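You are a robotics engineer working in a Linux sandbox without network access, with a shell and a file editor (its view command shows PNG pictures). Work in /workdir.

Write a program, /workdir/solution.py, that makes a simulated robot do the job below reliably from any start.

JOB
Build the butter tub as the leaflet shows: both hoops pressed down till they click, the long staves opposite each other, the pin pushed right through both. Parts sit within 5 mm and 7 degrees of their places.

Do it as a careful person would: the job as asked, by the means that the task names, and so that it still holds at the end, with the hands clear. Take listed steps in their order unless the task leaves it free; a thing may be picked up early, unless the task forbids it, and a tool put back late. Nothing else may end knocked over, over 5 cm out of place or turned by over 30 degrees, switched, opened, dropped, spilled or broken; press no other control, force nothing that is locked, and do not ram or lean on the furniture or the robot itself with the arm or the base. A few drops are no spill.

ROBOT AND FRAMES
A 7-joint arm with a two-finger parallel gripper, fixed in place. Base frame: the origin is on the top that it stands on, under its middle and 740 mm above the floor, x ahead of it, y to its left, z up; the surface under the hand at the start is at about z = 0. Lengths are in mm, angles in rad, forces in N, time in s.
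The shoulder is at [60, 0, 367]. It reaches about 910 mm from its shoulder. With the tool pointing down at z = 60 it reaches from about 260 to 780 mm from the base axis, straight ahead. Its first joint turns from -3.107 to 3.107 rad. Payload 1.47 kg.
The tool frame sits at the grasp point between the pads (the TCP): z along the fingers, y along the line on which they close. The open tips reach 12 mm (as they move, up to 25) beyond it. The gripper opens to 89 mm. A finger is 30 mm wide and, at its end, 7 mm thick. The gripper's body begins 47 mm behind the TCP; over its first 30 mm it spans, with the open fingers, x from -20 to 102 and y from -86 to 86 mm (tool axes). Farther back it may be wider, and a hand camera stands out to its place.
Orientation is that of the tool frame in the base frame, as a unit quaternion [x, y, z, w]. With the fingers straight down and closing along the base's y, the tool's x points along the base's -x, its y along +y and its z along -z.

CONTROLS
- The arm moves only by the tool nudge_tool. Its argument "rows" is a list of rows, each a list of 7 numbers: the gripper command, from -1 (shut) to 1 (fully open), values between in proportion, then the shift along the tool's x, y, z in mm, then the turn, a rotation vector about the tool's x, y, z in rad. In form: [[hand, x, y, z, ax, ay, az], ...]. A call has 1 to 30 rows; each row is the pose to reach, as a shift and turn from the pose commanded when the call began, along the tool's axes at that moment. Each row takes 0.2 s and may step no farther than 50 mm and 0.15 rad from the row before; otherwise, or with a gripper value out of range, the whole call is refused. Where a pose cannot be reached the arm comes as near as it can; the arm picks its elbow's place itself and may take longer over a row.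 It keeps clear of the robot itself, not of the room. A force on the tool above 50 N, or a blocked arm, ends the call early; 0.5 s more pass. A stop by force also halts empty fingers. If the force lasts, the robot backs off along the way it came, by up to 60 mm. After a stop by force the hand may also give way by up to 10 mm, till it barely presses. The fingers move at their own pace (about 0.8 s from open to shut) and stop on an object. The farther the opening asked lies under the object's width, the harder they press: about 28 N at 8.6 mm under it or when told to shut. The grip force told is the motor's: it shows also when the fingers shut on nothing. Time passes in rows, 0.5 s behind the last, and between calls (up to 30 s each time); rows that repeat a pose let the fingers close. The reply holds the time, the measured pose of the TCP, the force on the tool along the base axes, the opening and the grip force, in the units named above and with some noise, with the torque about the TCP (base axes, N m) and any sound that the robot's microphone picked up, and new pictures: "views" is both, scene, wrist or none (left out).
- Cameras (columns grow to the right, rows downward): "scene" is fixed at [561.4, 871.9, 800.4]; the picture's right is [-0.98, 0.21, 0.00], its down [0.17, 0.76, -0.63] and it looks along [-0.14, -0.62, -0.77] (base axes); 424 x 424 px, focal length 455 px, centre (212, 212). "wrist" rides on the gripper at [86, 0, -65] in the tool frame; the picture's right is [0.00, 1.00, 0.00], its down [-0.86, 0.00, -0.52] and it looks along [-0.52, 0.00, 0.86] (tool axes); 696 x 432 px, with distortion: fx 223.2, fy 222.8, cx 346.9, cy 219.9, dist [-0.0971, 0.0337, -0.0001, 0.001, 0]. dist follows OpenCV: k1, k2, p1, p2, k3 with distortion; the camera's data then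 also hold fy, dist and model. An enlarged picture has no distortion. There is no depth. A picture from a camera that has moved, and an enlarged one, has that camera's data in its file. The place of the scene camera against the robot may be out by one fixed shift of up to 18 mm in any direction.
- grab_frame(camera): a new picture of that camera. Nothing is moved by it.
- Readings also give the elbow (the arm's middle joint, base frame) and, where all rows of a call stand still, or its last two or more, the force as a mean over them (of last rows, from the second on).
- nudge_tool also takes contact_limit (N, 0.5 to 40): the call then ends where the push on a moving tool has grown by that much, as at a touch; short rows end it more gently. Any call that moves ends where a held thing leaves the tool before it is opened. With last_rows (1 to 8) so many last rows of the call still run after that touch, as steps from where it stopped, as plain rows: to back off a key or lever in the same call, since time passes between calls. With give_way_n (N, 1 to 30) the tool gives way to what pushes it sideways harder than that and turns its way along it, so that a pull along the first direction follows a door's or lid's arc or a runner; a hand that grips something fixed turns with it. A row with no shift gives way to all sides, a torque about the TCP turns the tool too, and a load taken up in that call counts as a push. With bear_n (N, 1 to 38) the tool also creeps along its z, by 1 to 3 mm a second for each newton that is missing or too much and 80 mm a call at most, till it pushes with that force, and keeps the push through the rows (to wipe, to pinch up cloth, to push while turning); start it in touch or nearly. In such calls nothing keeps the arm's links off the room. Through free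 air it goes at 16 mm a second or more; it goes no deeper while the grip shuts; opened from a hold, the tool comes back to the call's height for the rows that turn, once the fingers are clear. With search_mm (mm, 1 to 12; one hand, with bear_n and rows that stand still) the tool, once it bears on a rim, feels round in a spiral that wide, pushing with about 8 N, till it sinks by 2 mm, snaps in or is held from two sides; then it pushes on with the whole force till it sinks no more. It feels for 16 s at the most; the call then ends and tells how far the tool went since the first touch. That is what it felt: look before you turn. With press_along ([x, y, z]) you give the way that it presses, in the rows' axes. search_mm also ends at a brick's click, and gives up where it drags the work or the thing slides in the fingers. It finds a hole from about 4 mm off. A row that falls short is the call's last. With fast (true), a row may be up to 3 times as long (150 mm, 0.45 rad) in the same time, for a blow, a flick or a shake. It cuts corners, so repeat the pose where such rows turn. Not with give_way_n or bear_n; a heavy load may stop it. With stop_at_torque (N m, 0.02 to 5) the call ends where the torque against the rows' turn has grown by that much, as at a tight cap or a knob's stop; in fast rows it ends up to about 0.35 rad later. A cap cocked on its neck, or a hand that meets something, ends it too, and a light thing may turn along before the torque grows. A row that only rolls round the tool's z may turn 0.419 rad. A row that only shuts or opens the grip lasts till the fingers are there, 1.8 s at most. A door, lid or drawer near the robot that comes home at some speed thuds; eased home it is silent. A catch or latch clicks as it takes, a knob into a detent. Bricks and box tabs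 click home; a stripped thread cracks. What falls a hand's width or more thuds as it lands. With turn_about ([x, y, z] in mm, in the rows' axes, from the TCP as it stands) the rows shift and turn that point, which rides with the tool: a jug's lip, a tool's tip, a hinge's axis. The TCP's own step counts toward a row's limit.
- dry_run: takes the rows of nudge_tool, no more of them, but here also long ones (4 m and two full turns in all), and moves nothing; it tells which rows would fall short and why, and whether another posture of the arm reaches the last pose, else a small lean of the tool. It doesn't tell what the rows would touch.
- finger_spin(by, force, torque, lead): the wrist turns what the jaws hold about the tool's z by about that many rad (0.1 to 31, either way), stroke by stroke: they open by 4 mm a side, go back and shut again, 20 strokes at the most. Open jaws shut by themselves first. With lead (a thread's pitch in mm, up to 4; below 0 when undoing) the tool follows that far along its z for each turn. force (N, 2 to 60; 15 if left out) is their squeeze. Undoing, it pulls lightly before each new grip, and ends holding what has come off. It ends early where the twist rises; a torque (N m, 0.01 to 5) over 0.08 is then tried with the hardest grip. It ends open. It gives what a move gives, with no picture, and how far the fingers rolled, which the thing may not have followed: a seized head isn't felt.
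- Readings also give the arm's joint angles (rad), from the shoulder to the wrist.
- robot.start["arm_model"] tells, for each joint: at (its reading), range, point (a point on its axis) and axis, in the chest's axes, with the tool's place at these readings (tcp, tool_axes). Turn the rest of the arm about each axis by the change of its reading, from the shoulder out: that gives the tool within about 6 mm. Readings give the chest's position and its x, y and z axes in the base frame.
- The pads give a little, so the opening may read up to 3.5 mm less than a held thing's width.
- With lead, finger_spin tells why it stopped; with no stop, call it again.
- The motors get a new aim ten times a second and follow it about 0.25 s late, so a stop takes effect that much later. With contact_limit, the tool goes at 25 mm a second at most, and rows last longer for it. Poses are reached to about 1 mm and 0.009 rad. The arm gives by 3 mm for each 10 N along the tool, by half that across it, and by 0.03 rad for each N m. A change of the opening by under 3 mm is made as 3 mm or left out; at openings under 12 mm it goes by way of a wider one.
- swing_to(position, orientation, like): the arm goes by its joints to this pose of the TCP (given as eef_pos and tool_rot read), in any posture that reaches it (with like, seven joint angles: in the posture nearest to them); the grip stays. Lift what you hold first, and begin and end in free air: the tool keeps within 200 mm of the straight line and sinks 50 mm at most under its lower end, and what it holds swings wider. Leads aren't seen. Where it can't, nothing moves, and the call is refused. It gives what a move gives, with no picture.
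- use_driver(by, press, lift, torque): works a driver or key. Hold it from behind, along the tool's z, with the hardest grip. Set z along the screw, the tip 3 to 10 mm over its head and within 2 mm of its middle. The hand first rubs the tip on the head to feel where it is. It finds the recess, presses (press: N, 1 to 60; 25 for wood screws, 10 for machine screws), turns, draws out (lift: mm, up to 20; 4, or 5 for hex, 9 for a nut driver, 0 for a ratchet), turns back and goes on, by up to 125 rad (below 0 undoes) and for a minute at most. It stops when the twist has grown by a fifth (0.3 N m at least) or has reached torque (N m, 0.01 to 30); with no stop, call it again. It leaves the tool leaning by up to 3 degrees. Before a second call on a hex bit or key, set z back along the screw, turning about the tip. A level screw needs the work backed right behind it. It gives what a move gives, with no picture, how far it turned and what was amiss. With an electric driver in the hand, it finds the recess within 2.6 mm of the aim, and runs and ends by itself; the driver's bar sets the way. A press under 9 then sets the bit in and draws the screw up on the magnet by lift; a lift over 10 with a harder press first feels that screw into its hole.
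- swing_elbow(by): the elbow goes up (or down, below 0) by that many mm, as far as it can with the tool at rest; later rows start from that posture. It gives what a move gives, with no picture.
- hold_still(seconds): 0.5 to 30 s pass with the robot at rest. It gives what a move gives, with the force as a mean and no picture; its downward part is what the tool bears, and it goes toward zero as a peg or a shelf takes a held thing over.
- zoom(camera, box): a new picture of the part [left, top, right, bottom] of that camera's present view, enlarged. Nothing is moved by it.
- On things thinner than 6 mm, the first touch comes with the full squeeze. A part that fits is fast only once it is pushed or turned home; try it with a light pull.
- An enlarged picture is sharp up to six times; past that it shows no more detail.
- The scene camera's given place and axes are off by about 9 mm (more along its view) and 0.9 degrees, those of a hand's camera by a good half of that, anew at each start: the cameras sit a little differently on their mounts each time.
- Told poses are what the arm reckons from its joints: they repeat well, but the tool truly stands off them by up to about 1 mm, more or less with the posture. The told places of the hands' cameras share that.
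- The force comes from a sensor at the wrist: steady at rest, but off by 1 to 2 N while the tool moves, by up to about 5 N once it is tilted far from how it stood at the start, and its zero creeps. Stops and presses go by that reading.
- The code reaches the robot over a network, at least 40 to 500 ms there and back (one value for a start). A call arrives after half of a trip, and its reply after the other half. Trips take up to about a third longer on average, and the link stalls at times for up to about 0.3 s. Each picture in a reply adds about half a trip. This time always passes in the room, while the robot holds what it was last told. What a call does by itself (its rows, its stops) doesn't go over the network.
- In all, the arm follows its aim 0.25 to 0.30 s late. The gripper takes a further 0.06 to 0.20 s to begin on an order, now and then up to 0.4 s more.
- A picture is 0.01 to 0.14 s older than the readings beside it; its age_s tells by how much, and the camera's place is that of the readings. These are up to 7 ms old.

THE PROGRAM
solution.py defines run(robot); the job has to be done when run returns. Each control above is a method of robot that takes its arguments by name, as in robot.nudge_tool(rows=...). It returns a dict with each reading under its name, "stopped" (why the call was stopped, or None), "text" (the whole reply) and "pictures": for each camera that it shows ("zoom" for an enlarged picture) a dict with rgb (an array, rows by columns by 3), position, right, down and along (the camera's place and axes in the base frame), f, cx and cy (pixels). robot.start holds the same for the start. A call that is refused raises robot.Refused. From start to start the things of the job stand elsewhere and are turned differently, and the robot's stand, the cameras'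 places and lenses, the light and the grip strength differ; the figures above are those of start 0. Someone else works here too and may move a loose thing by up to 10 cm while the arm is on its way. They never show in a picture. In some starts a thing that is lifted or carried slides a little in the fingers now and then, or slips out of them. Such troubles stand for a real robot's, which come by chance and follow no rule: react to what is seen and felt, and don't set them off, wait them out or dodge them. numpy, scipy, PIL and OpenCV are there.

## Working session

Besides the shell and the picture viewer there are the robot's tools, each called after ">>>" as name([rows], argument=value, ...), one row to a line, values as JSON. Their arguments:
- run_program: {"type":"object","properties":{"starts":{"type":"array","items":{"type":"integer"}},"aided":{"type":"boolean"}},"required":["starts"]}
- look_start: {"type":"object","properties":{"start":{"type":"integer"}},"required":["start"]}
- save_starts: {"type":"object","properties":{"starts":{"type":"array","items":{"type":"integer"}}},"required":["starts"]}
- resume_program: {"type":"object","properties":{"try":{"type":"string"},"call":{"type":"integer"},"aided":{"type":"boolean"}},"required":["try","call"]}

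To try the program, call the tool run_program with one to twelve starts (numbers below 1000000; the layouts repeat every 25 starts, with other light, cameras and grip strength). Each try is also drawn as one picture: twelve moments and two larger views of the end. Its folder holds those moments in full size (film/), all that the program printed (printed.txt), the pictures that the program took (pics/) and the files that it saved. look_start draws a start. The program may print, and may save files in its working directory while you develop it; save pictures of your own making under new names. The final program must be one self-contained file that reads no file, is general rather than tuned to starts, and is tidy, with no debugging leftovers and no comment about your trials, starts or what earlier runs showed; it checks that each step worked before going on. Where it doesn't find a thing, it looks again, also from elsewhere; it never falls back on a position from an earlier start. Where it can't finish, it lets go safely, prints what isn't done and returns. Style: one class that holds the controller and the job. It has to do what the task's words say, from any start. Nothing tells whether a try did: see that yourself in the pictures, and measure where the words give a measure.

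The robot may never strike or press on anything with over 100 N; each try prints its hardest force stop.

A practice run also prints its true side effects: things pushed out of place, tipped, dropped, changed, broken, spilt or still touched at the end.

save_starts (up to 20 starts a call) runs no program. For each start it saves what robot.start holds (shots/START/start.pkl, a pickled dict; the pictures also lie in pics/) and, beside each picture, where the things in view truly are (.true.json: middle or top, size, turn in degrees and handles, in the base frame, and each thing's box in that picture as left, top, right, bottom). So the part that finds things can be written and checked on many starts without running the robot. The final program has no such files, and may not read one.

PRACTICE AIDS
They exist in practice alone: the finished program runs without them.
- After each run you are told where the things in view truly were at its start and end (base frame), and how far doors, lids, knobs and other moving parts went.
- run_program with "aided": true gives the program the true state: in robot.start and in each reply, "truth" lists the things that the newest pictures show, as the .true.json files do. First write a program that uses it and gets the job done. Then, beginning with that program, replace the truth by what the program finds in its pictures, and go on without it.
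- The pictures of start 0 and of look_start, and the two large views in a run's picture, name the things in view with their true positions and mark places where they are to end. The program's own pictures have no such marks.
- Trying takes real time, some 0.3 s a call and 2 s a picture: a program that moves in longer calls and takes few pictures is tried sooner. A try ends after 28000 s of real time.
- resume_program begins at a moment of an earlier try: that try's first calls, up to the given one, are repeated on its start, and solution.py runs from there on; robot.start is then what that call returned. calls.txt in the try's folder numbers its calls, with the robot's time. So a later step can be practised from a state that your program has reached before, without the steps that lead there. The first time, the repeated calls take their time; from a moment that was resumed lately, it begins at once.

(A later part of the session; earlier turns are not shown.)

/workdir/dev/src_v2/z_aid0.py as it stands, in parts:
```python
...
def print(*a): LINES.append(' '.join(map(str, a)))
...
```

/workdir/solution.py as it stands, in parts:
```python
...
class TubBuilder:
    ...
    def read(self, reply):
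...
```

>>> run_program(starts=[773,774,776,779,785,787,793,794])

```text
start 773: the program ran to its end; ended at 1758 s after 873 calls; force stops 0; side effects: none; picture: runs/084_start773/film.png
truly, at the start (base frame, mm): long stave middle [219.0, 327.0, 77.0], turned -67.0 degrees; short stave middle [136.0, 292.0, 58.0], turned -67.0 degrees; short stave middle [164.0, 227.0, 58.0], turned -67.0 degrees; short stave middle [191.0, 163.0, 58.0], turned -67.0 degrees; long stave middle [301.0, 133.0, 77.0], turned -67.0 degrees; short stave middle [218.0, 98.0, 58.0], turned -67.0 degrees; short stave middle [247.0, 262.0, 58.0], turned -67.0 degrees; short stave middle [274.0, 198.0, 58.0], turned -67.0 degrees; tub lid middle [226.0, 509.0, 17.0], turned -24.0 degrees; locking pin middle [335.0, -331.0, 22.0], turned -69.0 degrees; wide hoop middle [171.0, -273.0, 14.0], turned -99.0 degrees; narrow hoop middle [190.0, -480.0, 10.0], turned -92.0 degrees; tub leaflet middle [557.0, 16.0, 133.0], turned -83.0 degrees; tub bottom middle [270.0, -70.0, 15.0], turned -90.0 degrees; stave stand middle [218.0, 212.0, 11.0], turned -67.0 degrees
truly, at the end (base frame, mm): long stave middle [272.0, -131.0, 85.0], turned 1.0 degrees; short stave middle [313.0, -113.0, 66.0], turned 46.0 degrees; long stave middle [270.0, -11.0, 85.0], turned 180.0 degrees; short stave middle [228.0, -113.0, 66.0], turned -45.0 degrees; short stave middle [210.0, -71.0, 66.0], turned -90.0 degrees; short stave middle [229.0, -28.0, 66.0], turned -136.0 degrees; tub lid middle [271.0, -70.0, 127.0], turned 90.0 degrees; locking pin middle [271.0, -72.0, 131.0], turned -89.0 degrees; wide hoop middle [270.0, -71.0, 26.0], turned -69.0 degrees; narrow hoop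 middle [270.0, -71.0, 104.0], turned -63.0 degrees; tub bottom middle [270.0, -71.0, 15.0], turned -90.0 degrees; pin rest middle [334.0, -328.0, 12.0], turned -69.0 degrees; tub leaflet middle [557.0, 16.0, 133.0], turned -83.0 degrees
Setback: the stave caught on the way down
Setback: the narrow hoop is no longer where it was
The tub is built.

start 774: the program ran to its end; ended at 1281 s after 831 calls; force stops 0; side effects: none; picture: runs/084_start774/film.png
truly, at the start (base frame, mm): long stave middle [273.0, 99.0, 77.0], turned -53.0 degrees; short stave middle [201.0, 44.0, 58.0], turned -53.0 degrees; short stave middle [244.0, -11.0, 58.0], turned -53.0 degrees; short stave middle [286.0, -67.0, 58.0], turned -53.0 degrees; long stave middle [400.0, -69.0, 77.0], turned -53.0 degrees; short stave middle [328.0, -123.0, 58.0], turned -53.0 degrees; short stave middle [315.0, 43.0, 58.0], turned -53.0 degrees; short stave middle [358.0, -13.0, 58.0], turned -53.0 degrees; tub lid middle [157.0, 241.0, 17.0], turned 92.0 degrees; locking pin middle [828.0, -210.0, 7.0], turned -40.0 degrees; wide hoop middle [576.0, -339.0, 14.0], turned -48.0 degrees; narrow hoop middle [705.0, -473.0, 10.0], turned -70.0 degrees; tub bottom middle [523.0, -141.0, 15.0], turned -45.0 degrees; stave stand middle [300.0, -12.0, 11.0], turned -53.0 degrees
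truly, at the end (base frame, mm): long stave middle [481.0, -99.0, 85.0], turned -135.0 degrees; short stave middle [465.0, -142.0, 66.0], turned -90.0 degrees; long stave middle [565.0, -183.0, 85.0], turned 45.0 degrees; short stave middle [582.0, -141.0, 66.0], turned 90.0 degrees; short stave middle [524.0, -201.0, 66.0], turned 0.0 degrees; short stave middle [482.0, -184.0, 66.0], turned -45.0 degrees; tub lid middle [524.0, -141.0, 127.0], turned 135.0 degrees; locking pin middle [525.0, -142.0, 131.0], turned -46.0 degrees; wide hoop middle [524.0, -142.0, 26.0], turned -18.0 degrees; narrow hoop middle [524.0, -142.0, 104.0], turned -131.0 degrees; tub bottom middle [524.0, -142.0, 15.0], turned -45.0 degrees; pin rest middle [765.0, -214.0, 12.0], turned -43.0 degrees; tub leaflet middle [626.0, 124.0, 133.0], turned -50.0 degrees; stave stand middle [300.0, -12.0, 11.0], turned -53.0 degrees
Setback: the narrow hoop slipped out
Setback: the fingers did not get down to the tub lid
The tub is built.

start 776: the program ran to its end; ended at 966 s after 679 calls; force stops 0; side effects: none; picture: runs/084_start776/film.png
truly, at the start (base frame, mm): long stave middle [397.0, 580.0, 77.0], turned -86.0 degrees; short stave middle [308.0, 573.0, 58.0], turned -86.0 degrees; short stave middle [312.0, 504.0, 58.0], turned -86.0 degrees; short stave middle [317.0, 434.0, 58.0], turned -86.0 degrees; long stave middle [411.0, 370.0, 77.0], turned -86.0 degrees; short stave middle [322.0, 364.0, 58.0], turned -86.0 degrees; short stave middle [402.0, 510.0, 58.0], turned -86.0 degrees; short stave middle [407.0, 440.0, 58.0], turned -86.0 degrees; tub lid middle [168.0, 701.0, 17.0], turned -1.0 degrees; locking pin middle [405.0, -37.0,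 22.0], turned -77.0 degrees; wide hoop middle [272.0, 54.0, 14.0], turned -85.0 degrees; narrow hoop middle [205.0, -139.0, 10.0], turned -61.0 degrees; stave stand middle [359.0, 472.0, 11.0], turned -86.0 degrees; tub leaflet middle [565.0, 291.0, 133.0], turned -92.0 degrees; tub bottom middle [270.0, 230.0, 15.0], turned -90.0 degrees
truly, at the end (base frame, mm): long stave middle [271.0, 289.0, 85.0], turned 180.0 degrees; short stave middle [229.0, 273.0, 66.0], turned -135.0 degrees; short stave middle [229.0, 189.0, 66.0], turned -45.0 degrees; short stave middle [211.0, 231.0, 66.0], turned -91.0 degrees; long stave middle [270.0, 171.0, 85.0], turned 1.0 degrees; short stave middle [312.0, 271.0, 66.0], turned 135.0 degrees; short stave middle [330.0, 230.0, 66.0], turned 90.0 degrees; short stave middle [312.0, 189.0, 66.0], turned 45.0 degrees; tub lid middle [269.0, 231.0, 127.0], turned 90.0 degrees; locking pin middle [270.0, 230.0, 131.0], turned -91.0 degrees; wide hoop middle [270.0, 230.0, 26.0], turned -86.0 degrees; narrow hoop middle [270.0, 230.0, 104.0], turned -30.0 degrees; tub bottom middle [270.0, 230.0, 15.0], turned -90.0 degrees; pin rest middle [405.0, -33.0, 12.0], turned -77.0 degrees; tub leaflet middle [565.0, 291.0, 133.0], turned -92.0 degrees; stave stand middle [359.0, 472.0, 11.0], turned -86.0 degrees
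The tub is built.

start 779: the program ran to its end; ended at 1094 s after 693 calls; force stops 0; side effects: none; picture: runs/084_start779/film.png
truly, at the start (base frame, mm): long stave middle [560.0, 216.0, 77.0], turned -120.0 degrees; short stave middle [482.0, 261.0, 58.0], turned -120.0 degrees; short stave middle [447.0, 200.0, 58.0], turned -120.0 degrees; short stave middle [412.0, 139.0, 58.0], turned -120.0 degrees; long stave middle [455.0, 34.0, 77.0], turned -120.0 degrees; short stave middle [377.0, 79.0, 58.0], turned -120.0 degrees; short stave middle [525.0, 155.0, 58.0], turned -120.0 degrees; short stave middle [490.0, 94.0, 58.0], turned -120.0 degrees; tub lid middle [641.0, 364.0, 17.0], turned 6.0 degrees; locking pin middle [190.0, -381.0, 7.0], turned 49.0 degrees; wide hoop middle [147.0, -153.0, 14.0], turned -149.0 degrees; narrow hoop middle [-43.0, -240.0, 10.0], turned -156.0 degrees; tub leaflet middle [533.0, -115.0, 133.0], turned -130.0 degrees; tub bottom middle [283.0, -28.0, 15.0], turned -135.0 degrees; stave stand middle [468.0, 147.0, 11.0], turned -120.0 degrees
truly, at the end (base frame, mm): long stave middle [325.0, 13.0, 85.0], turned 135.0 degrees; short stave middle [283.0, -87.0, 66.0], turned 0.0 degrees; short stave middle [225.0, -28.0, 66.0], turned -90.0 degrees; long stave middle [241.0, -71.0, 85.0], turned -45.0 degrees; short stave middle [283.0, 30.0, 66.0], turned -180.0 degrees; short stave middle [241.0, 13.0, 66.0], turned -135.0 degrees; short stave middle [326.0, -70.0, 66.0], turned 46.0 degrees; tub lid middle [284.0, -27.0, 127.0], turned -135.0 degrees; locking pin middle [283.0, -27.0, 131.0], turned -135.0 degrees; wide hoop middle [283.0, -29.0, 26.0], turned -120.0 degrees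; narrow hoop middle [283.0, -29.0, 104.0], turned -78.0 degrees; tub bottom middle [283.0, -29.0, 15.0], turned -135.0 degrees; pin rest middle [212.0, -270.0, 12.0], turned -135.0 degrees; tub leaflet middle [533.0, -115.0, 133.0], turned -130.0 degrees; stave stand middle [468.0, 147.0, 11.0], turned -120.0 degrees
The tub is built.

start 785: the program ran to its end; ended at 1330 s after 666 calls; force stops 0; side effects: none; picture: runs/084_start785/film.png
truly, at the start (base frame, mm): long stave middle [306.0, 323.0, 77.0], turned -90.0 degrees; short stave middle [216.0, 324.0, 58.0], turned -90.0 degrees; short stave middle [215.0, 254.0, 58.0], turned -90.0 degrees; short stave middle [215.0, 184.0, 58.0], turned -90.0 degrees; long stave middle [304.0, 113.0, 77.0], turned -90.0 degrees; short stave middle [215.0, 114.0, 58.0], turned -90.0 degrees; short stave middle [305.0, 253.0, 58.0], turned -90.0 degrees; short stave middle [305.0, 183.0, 58.0], turned -90.0 degrees; tub lid middle [285.0, 489.0, 17.0], turned 68.0 degrees; locking pin middle [462.0, -257.0, 22.0], turned -53.0 degrees; wide hoop middle [182.0, -260.0, 14.0], turned -85.0 degrees; narrow hoop middle [191.0, -462.0, 10.0], turned -95.0 degrees; tub leaflet middle [548.0, 74.0, 133.0], turned -93.0 degrees; tub bottom middle [270.0, -70.0, 15.0], turned -90.0 degrees; stave stand middle [260.0, 219.0, 11.0], turned -90.0 degrees; pin rest middle [460.0, -255.0, 12.0], turned -53.0 degrees
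truly, at the end (base frame, mm): long stave middle [270.0, -130.0, 85.0], turned 0.0 degrees; short stave middle [229.0, -112.0, 66.0], turned -45.0 degrees; short stave middle [228.0, -27.0, 66.0], turned -136.0 degrees; long stave middle [270.0, -10.0, 85.0], turned 180.0 degrees; short stave middle [312.0, -112.0, 66.0], turned 45.0 degrees; short stave middle [210.0, -69.0, 66.0], turned -90.0 degrees; short stave middle [312.0, -28.0, 66.0], turned 135.0 degrees; tub lid middle [271.0, -71.0, 127.0], turned -90.0 degrees; locking pin middle [272.0, -71.0, 131.0], turned -90.0 degrees; wide hoop middle [270.0, -70.0, 26.0], turned -56.0 degrees; narrow hoop middle [270.0, -70.0, 104.0], turned -64.0 degrees; tub bottom middle [270.0, -70.0, 15.0], turned -90.0 degrees; pin rest middle [460.0, -255.0, 12.0], turned -53.0 degrees; tub leaflet middle [548.0, 74.0, 133.0], turned -93.0 degrees
The tub is built.

start 787: the program ran to its end; ended at 1218 s after 676 calls; force stops 0; side effects: none; picture: runs/084_start787/film.png
truly, at the start (base frame, mm): long stave middle [485.0, 234.0, 77.0], turned -119.0 degrees; short stave middle [407.0, 278.0, 58.0], turned -119.0 degrees; short stave middle [373.0, 217.0, 58.0], turned -119.0 degrees; short stave middle [339.0, 155.0, 58.0], turned -119.0 degrees; long stave middle [383.0, 51.0, 77.0], turned -119.0 degrees; short stave middle [305.0, 94.0, 58.0], turned -119.0 degrees; short stave middle [451.0, 173.0, 58.0], turned -119.0 degrees; short stave middle [417.0, 112.0, 58.0], turned -119.0 degrees; tub lid middle [674.0, 119.0, 17.0], turned 154.0 degrees; locking pin middle [201.0, -348.0, 22.0], turned -130.0 degrees; wide hoop middle [129.0, -233.0, 14.0], turned -138.0 degrees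; narrow hoop middle [-57.0, -316.0, 10.0], turned -140.0 degrees; stave stand middle [395.0, 164.0, 11.0], turned -119.0 degrees; tub bottom middle [283.0, -99.0, 15.0], turned -135.0 degrees
truly, at the end (base frame, mm): long stave middle [326.0, -57.0, 85.0], turned 135.0 degrees; short stave middle [342.0, -99.0, 66.0], turned 90.0 degrees; short stave middle [283.0, -158.0, 66.0], turned 1.0 degrees; short stave middle [225.0, -99.0, 66.0], turned -90.0 degrees; long stave middle [242.0, -141.0, 85.0], turned -45.0 degrees; short stave middle [325.0, -141.0, 66.0], turned 45.0 degrees; short stave middle [241.0, -57.0, 66.0], turned -135.0 degrees; short stave middle [284.0, -40.0, 66.0], turned -180.0 degrees; tub lid middle [284.0, -99.0, 127.0], turned 45.0 degrees; locking pin middle [284.0, -99.0, 131.0], turned -135.0 degrees; wide hoop middle [283.0, -99.0, 26.0], turned -108.0 degrees; narrow hoop middle [283.0, -99.0, 104.0], turned -110.0 degrees; tub bottom middle [283.0, -99.0, 15.0], turned -135.0 degrees; pin rest middle [204.0, -345.0, 12.0], turned -130.0 degrees; tub leaflet middle [482.0, -297.0, 133.0], turned -133.0 degrees
The tub is built.

start 793: the program ran to its end; ended at 1114 s after 680 calls; force stops 0; side effects: none; picture: runs/084_start793/film.png
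truly, at the start (base frame, mm): long stave middle [508.0, 212.0, 77.0], turned -137.0 degrees; short stave middle [447.0, 278.0, 58.0], turned -137.0 degrees; short stave middle [395.0, 231.0, 58.0], turned -137.0 degrees; short stave middle [344.0, 183.0, 58.0], turned -137.0 degrees; long stave middle [353.0, 70.0, 77.0], turned -137.0 degrees; short stave middle [292.0, 136.0, 58.0], turned -137.0 degrees; short stave middle [456.0, 164.0, 58.0], turned -137.0 degrees; short stave middle [405.0, 117.0, 58.0], turned -137.0 degrees; tub lid middle [651.0, 312.0, 17.0], turned 101.0 degrees; locking pin middle [198.0, -345.0, 22.0], turned -136.0 degrees; wide hoop middle [151.0, -229.0, 14.0], turned -130.0 degrees; narrow hoop middle [-73.0, -280.0, 10.0], turned -115.0 degrees; tub leaflet middle [492.0, -289.0, 133.0], turned -144.0 degrees; tub bottom middle [283.0, -99.0, 15.0], turned -135.0 degrees; stave stand middle [400.0, 174.0, 11.0], turned -137.0 degrees; pin rest middle [200.0, -343.0, 12.0], turned -136.0 degrees
truly, at the end (base frame, mm): long stave middle [242.0, -141.0, 85.0], turned -45.0 degrees; short stave middle [284.0, -158.0, 66.0], turned 0.0 degrees; long stave middle [327.0, -58.0, 85.0], turned 134.0 degrees; short stave middle [224.0, -99.0, 66.0], turned -91.0 degrees; short stave middle [242.0, -57.0, 66.0], turned -135.0 degrees; short stave middle [285.0, -40.0, 66.0], turned -180.0 degrees; tub lid middle [285.0, -98.0, 127.0], turned 45.0 degrees; locking pin middle [284.0, -100.0, 131.0], turned -135.0 degrees; wide hoop middle [283.0, -99.0, 26.0], turned -100.0 degrees; narrow hoop middle [283.0, -99.0, 104.0], turned -83.0 degrees; tub bottom middle [283.0, -99.0, 15.0], turned -135.0 degrees; pin rest middle [201.0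, -343.0, 12.0], turned -136.0 degrees; tub leaflet middle [492.0, -289.0, 133.0], turned -144.0 degrees
The tub is built.

start 794: the program ran to its end; ended at 1238 s after 736 calls; force stops 0; side effects: none; picture: runs/084_start794/film.png
truly, at the start (base frame, mm): long stave middle [327.0, 225.0, 77.0], turned -80.0 degrees; short stave middle [238.0, 209.0, 58.0], turned -80.0 degrees; short stave middle [251.0, 140.0, 58.0], turned -80.0 degrees; short stave middle [263.0, 71.0, 58.0], turned -80.0 degrees; long stave middle [364.0, 19.0, 77.0], turned -80.0 degrees; short stave middle [275.0, 3.0, 58.0], turned -80.0 degrees; short stave middle [339.0, 156.0, 58.0], turned -80.0 degrees; short stave middle [352.0, 87.0, 58.0], turned -80.0 degrees; tub lid middle [97.0, 299.0, 17.0], turned -106.0 degrees; locking pin middle [435.0, -432.0, 7.0], turned 94.0 degrees; wide hoop middle [245.0, -350.0, 14.0], turned -82.0 degrees; narrow hoop middle [159.0, -567.0, 10.0], turned -107.0 degrees; pin rest middle [390.0, -390.0, 12.0], turned -90.0 degrees; tub bottom middle [270.0, -170.0, 15.0], turned -90.0 degrees; tub leaflet middle [574.0, -45.0, 133.0], turned -93.0 degrees
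truly, at the end (base frame, mm): long stave middle [271.0, -230.0, 85.0], turned -1.0 degrees; short stave middle [330.0, -170.0, 66.0], turned 90.0 degrees; short stave middle [312.0, -212.0, 66.0], turned 45.0 degrees; short stave middle [229.0, -212.0, 66.0], turned -45.0 degrees; long stave middle [271.0, -111.0, 85.0], turned 179.0 degrees; short stave middle [211.0, -169.0, 66.0], turned -91.0 degrees; tub lid middle [272.0, -171.0, 127.0], turned 90.0 degrees; locking pin middle [271.0, -171.0, 131.0], turned -90.0 degrees; wide hoop middle [271.0, -171.0, 26.0], turned -52.0 degrees; narrow hoop middle [270.0, -171.0, 104.0], turned -76.0 degrees; tub bottom middle [271.0, -171.0, 15.0], turned -90.0 degrees; pin rest middle [390.0, -391.0, 12.0], turned -90.0 degrees; tub leaflet middle [574.0, -45.0, 133.0], turned -93.0 degrees
Setback: the long stave slipped out
The tub is built.
```

View /workdir/runs/084_start773/film.png

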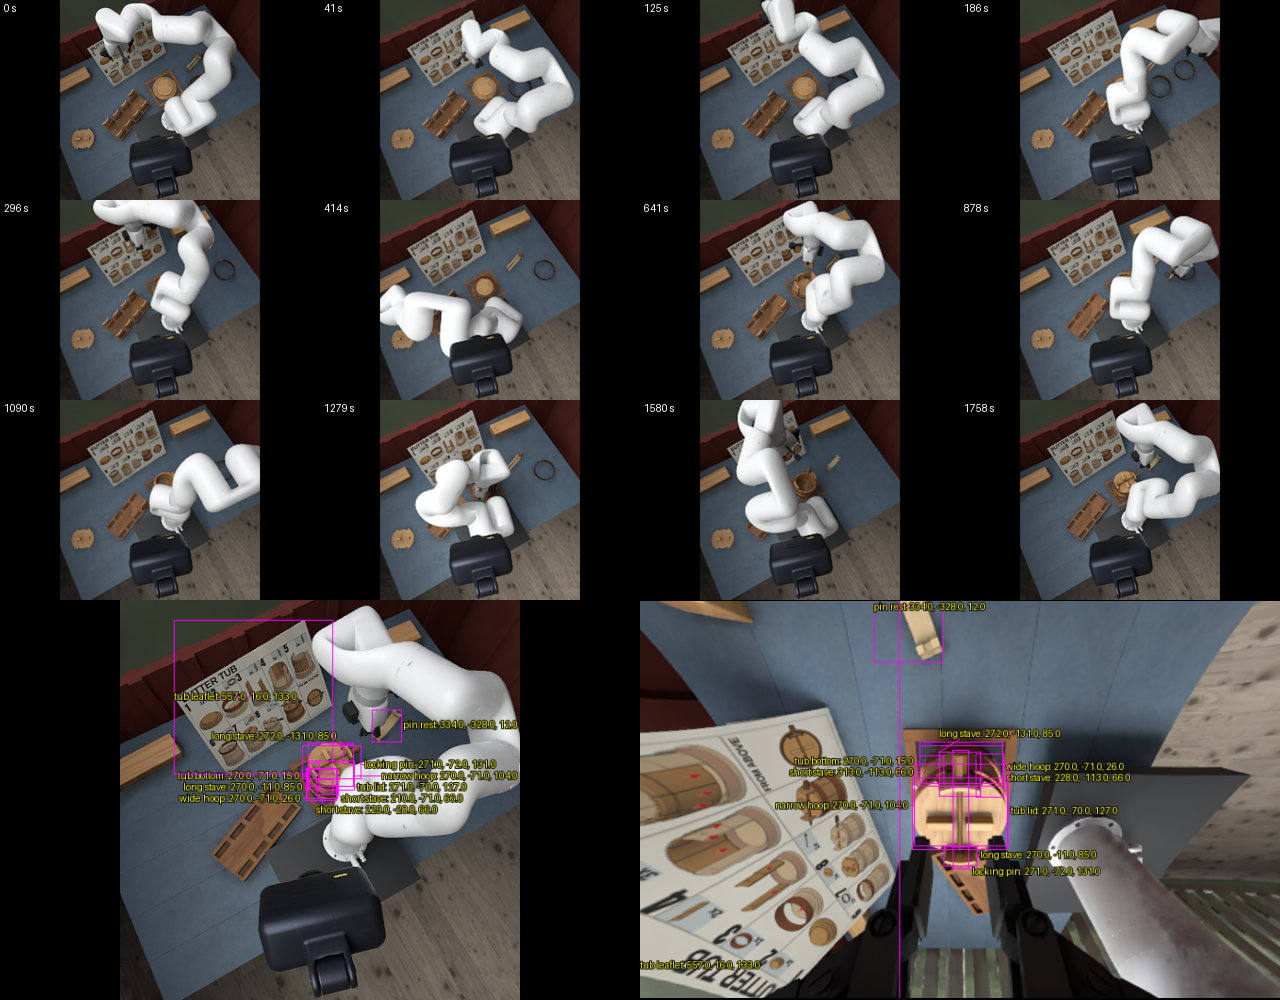

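View /workdir/runs/084_start774/film.png

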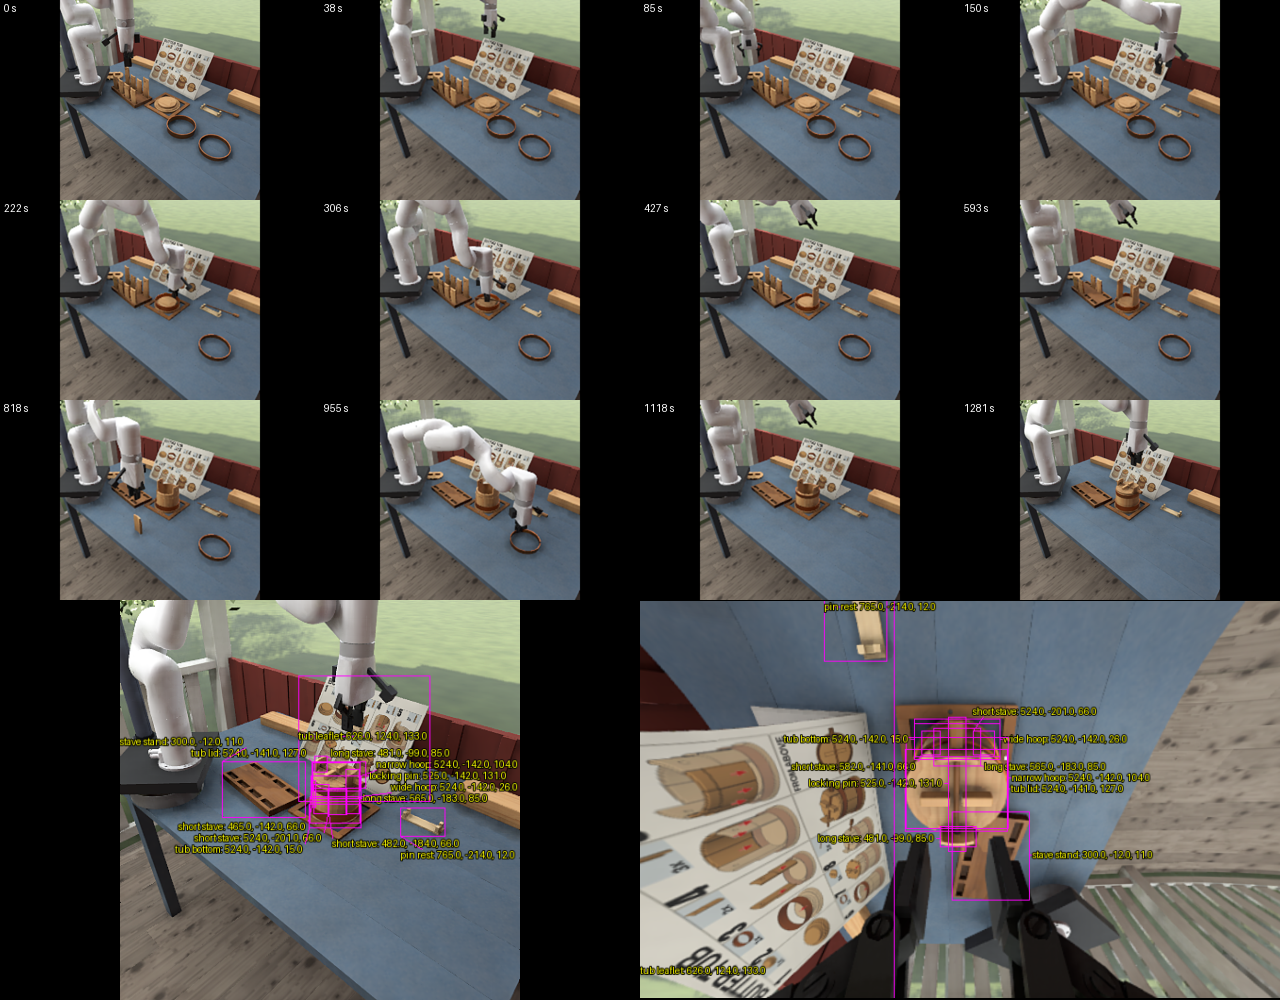

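```bash
cd /workdir; cmp solution.py dev/solution_v3.py && cmp solution.py runs/084_start794/solution.py && echo same build; grep -nE "open\(|pickle|truth|\.note\(|imwrite|np\.load|^import|^from|^class |print\(" solution.py; echo; grep -nE "^\s*#|  # " solution.py; echo; for r in runs/083_* runs/084_*; do echo $(basename $r) $(tr '\n' '|' < $r/printed.txt); done
```

```text
same build
6:from contextlib import contextmanager, suppress
7:from copy import copy
8:from itertools import product
10:import cv2
11:import numpy as np
12:from scipy.optimize import least_squares, linear_sum_assignment
13:from scipy.spatial import cKDTree
14:from scipy.spatial.transform import Rotation
15:from numpy.linalg import inv, norm
24:class Setback(Exception):
28:class DeadEnd(Exception):
175:class Part:
375:class View:
668:class TubBuilder:
1761:                print(f"Setback: {mishap}")
1771:            print(f"Giving up: {reason}")
1776:        print(f"Not done: {', '.join(left)}." if left else "The tub is built.")

32:# ---------------------------------------------------------------- poses
133:# ---------------------------------------------------------------- the parts' shapes
134:# An edge sample is a row of point, direction and, for a round rod's outline, its signed radius.
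135:# A solid is a function that tells which points lie inside it.
304:ROUGHLY = 12.0  # a stave this near its seat takes it up, though it may have to be set again
370:# ---------------------------------------------------------------- pictures
692:    # ------------------------------------------------------------ moving
934:    # ------------------------------------------------------------ seeing
1213:    # ------------------------------------------------------------ handling
1243:        # The pads square the thing up; only its place and pitch between them are its own.
1375:    # ------------------------------------------------------------ hoops
1456:    # ------------------------------------------------------------ staves
1484:        # The staves are shared out so that each can go from its slot to its seat in one posture of the arm.
1485:        # One that cannot is left till last, and goes by way of the table.
1575:    # ------------------------------------------------------------ lid
1606:    # ------------------------------------------------------------ pin
1692:    # ------------------------------------------------------------ the job

083_start735 Setback: the stave caught on the way down|The tub is built.|
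083_start752 Setback: the long stave slipped out|The tub is built.|
083_start755 Setback: the narrow hoop is no longer where it was|The tub is built.|
083_start758 Setback: it found no way there; nothing moved|The tub is built.|
083_start761 The tub is built.|
083_start764 Setback: the long stave slipped out|Setback: the fingers did not close on the long stave|The tub is built.|
083_start767 The tub is built.|
083_start770 The tub is built.|
084_start773 Setback: the stave caught on the way down|Setback: the narrow hoop is no longer where it was|The tub is built.|
084_start774 Setback: the narrow hoop slipped out|Setback: the fingers did not get down to the tub lid|The tub is built.|
084_start776 The tub is built.|
084_start779 The tub is built.|
084_start785 The tub is built.|
084_start787 The tub is built.|
084_start793 The tub is built.|
084_start794 Setback: the long stave slipped out|The tub is built.|
```

```bash
cd /workdir && cmp solution.py dev/solution_v3.py && echo "same as tested build" && python3 -c "import ast;t=ast.parse(open('solution.py').read());print([n.name for n in t.body if isinstance(n,ast.ClassDef)], any(isinstance(n,ast.FunctionDef) and n.name=='run' for n in t.body))" && (grep -nE "open\(|pickle|np\.load|imread|imwrite|truth" solution.py || echo "no file access, no aid")
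```

```text
same as tested build
['Setback', 'DeadEnd', 'Part', 'View', 'TubBuilder'] True
no file access, no aid
```

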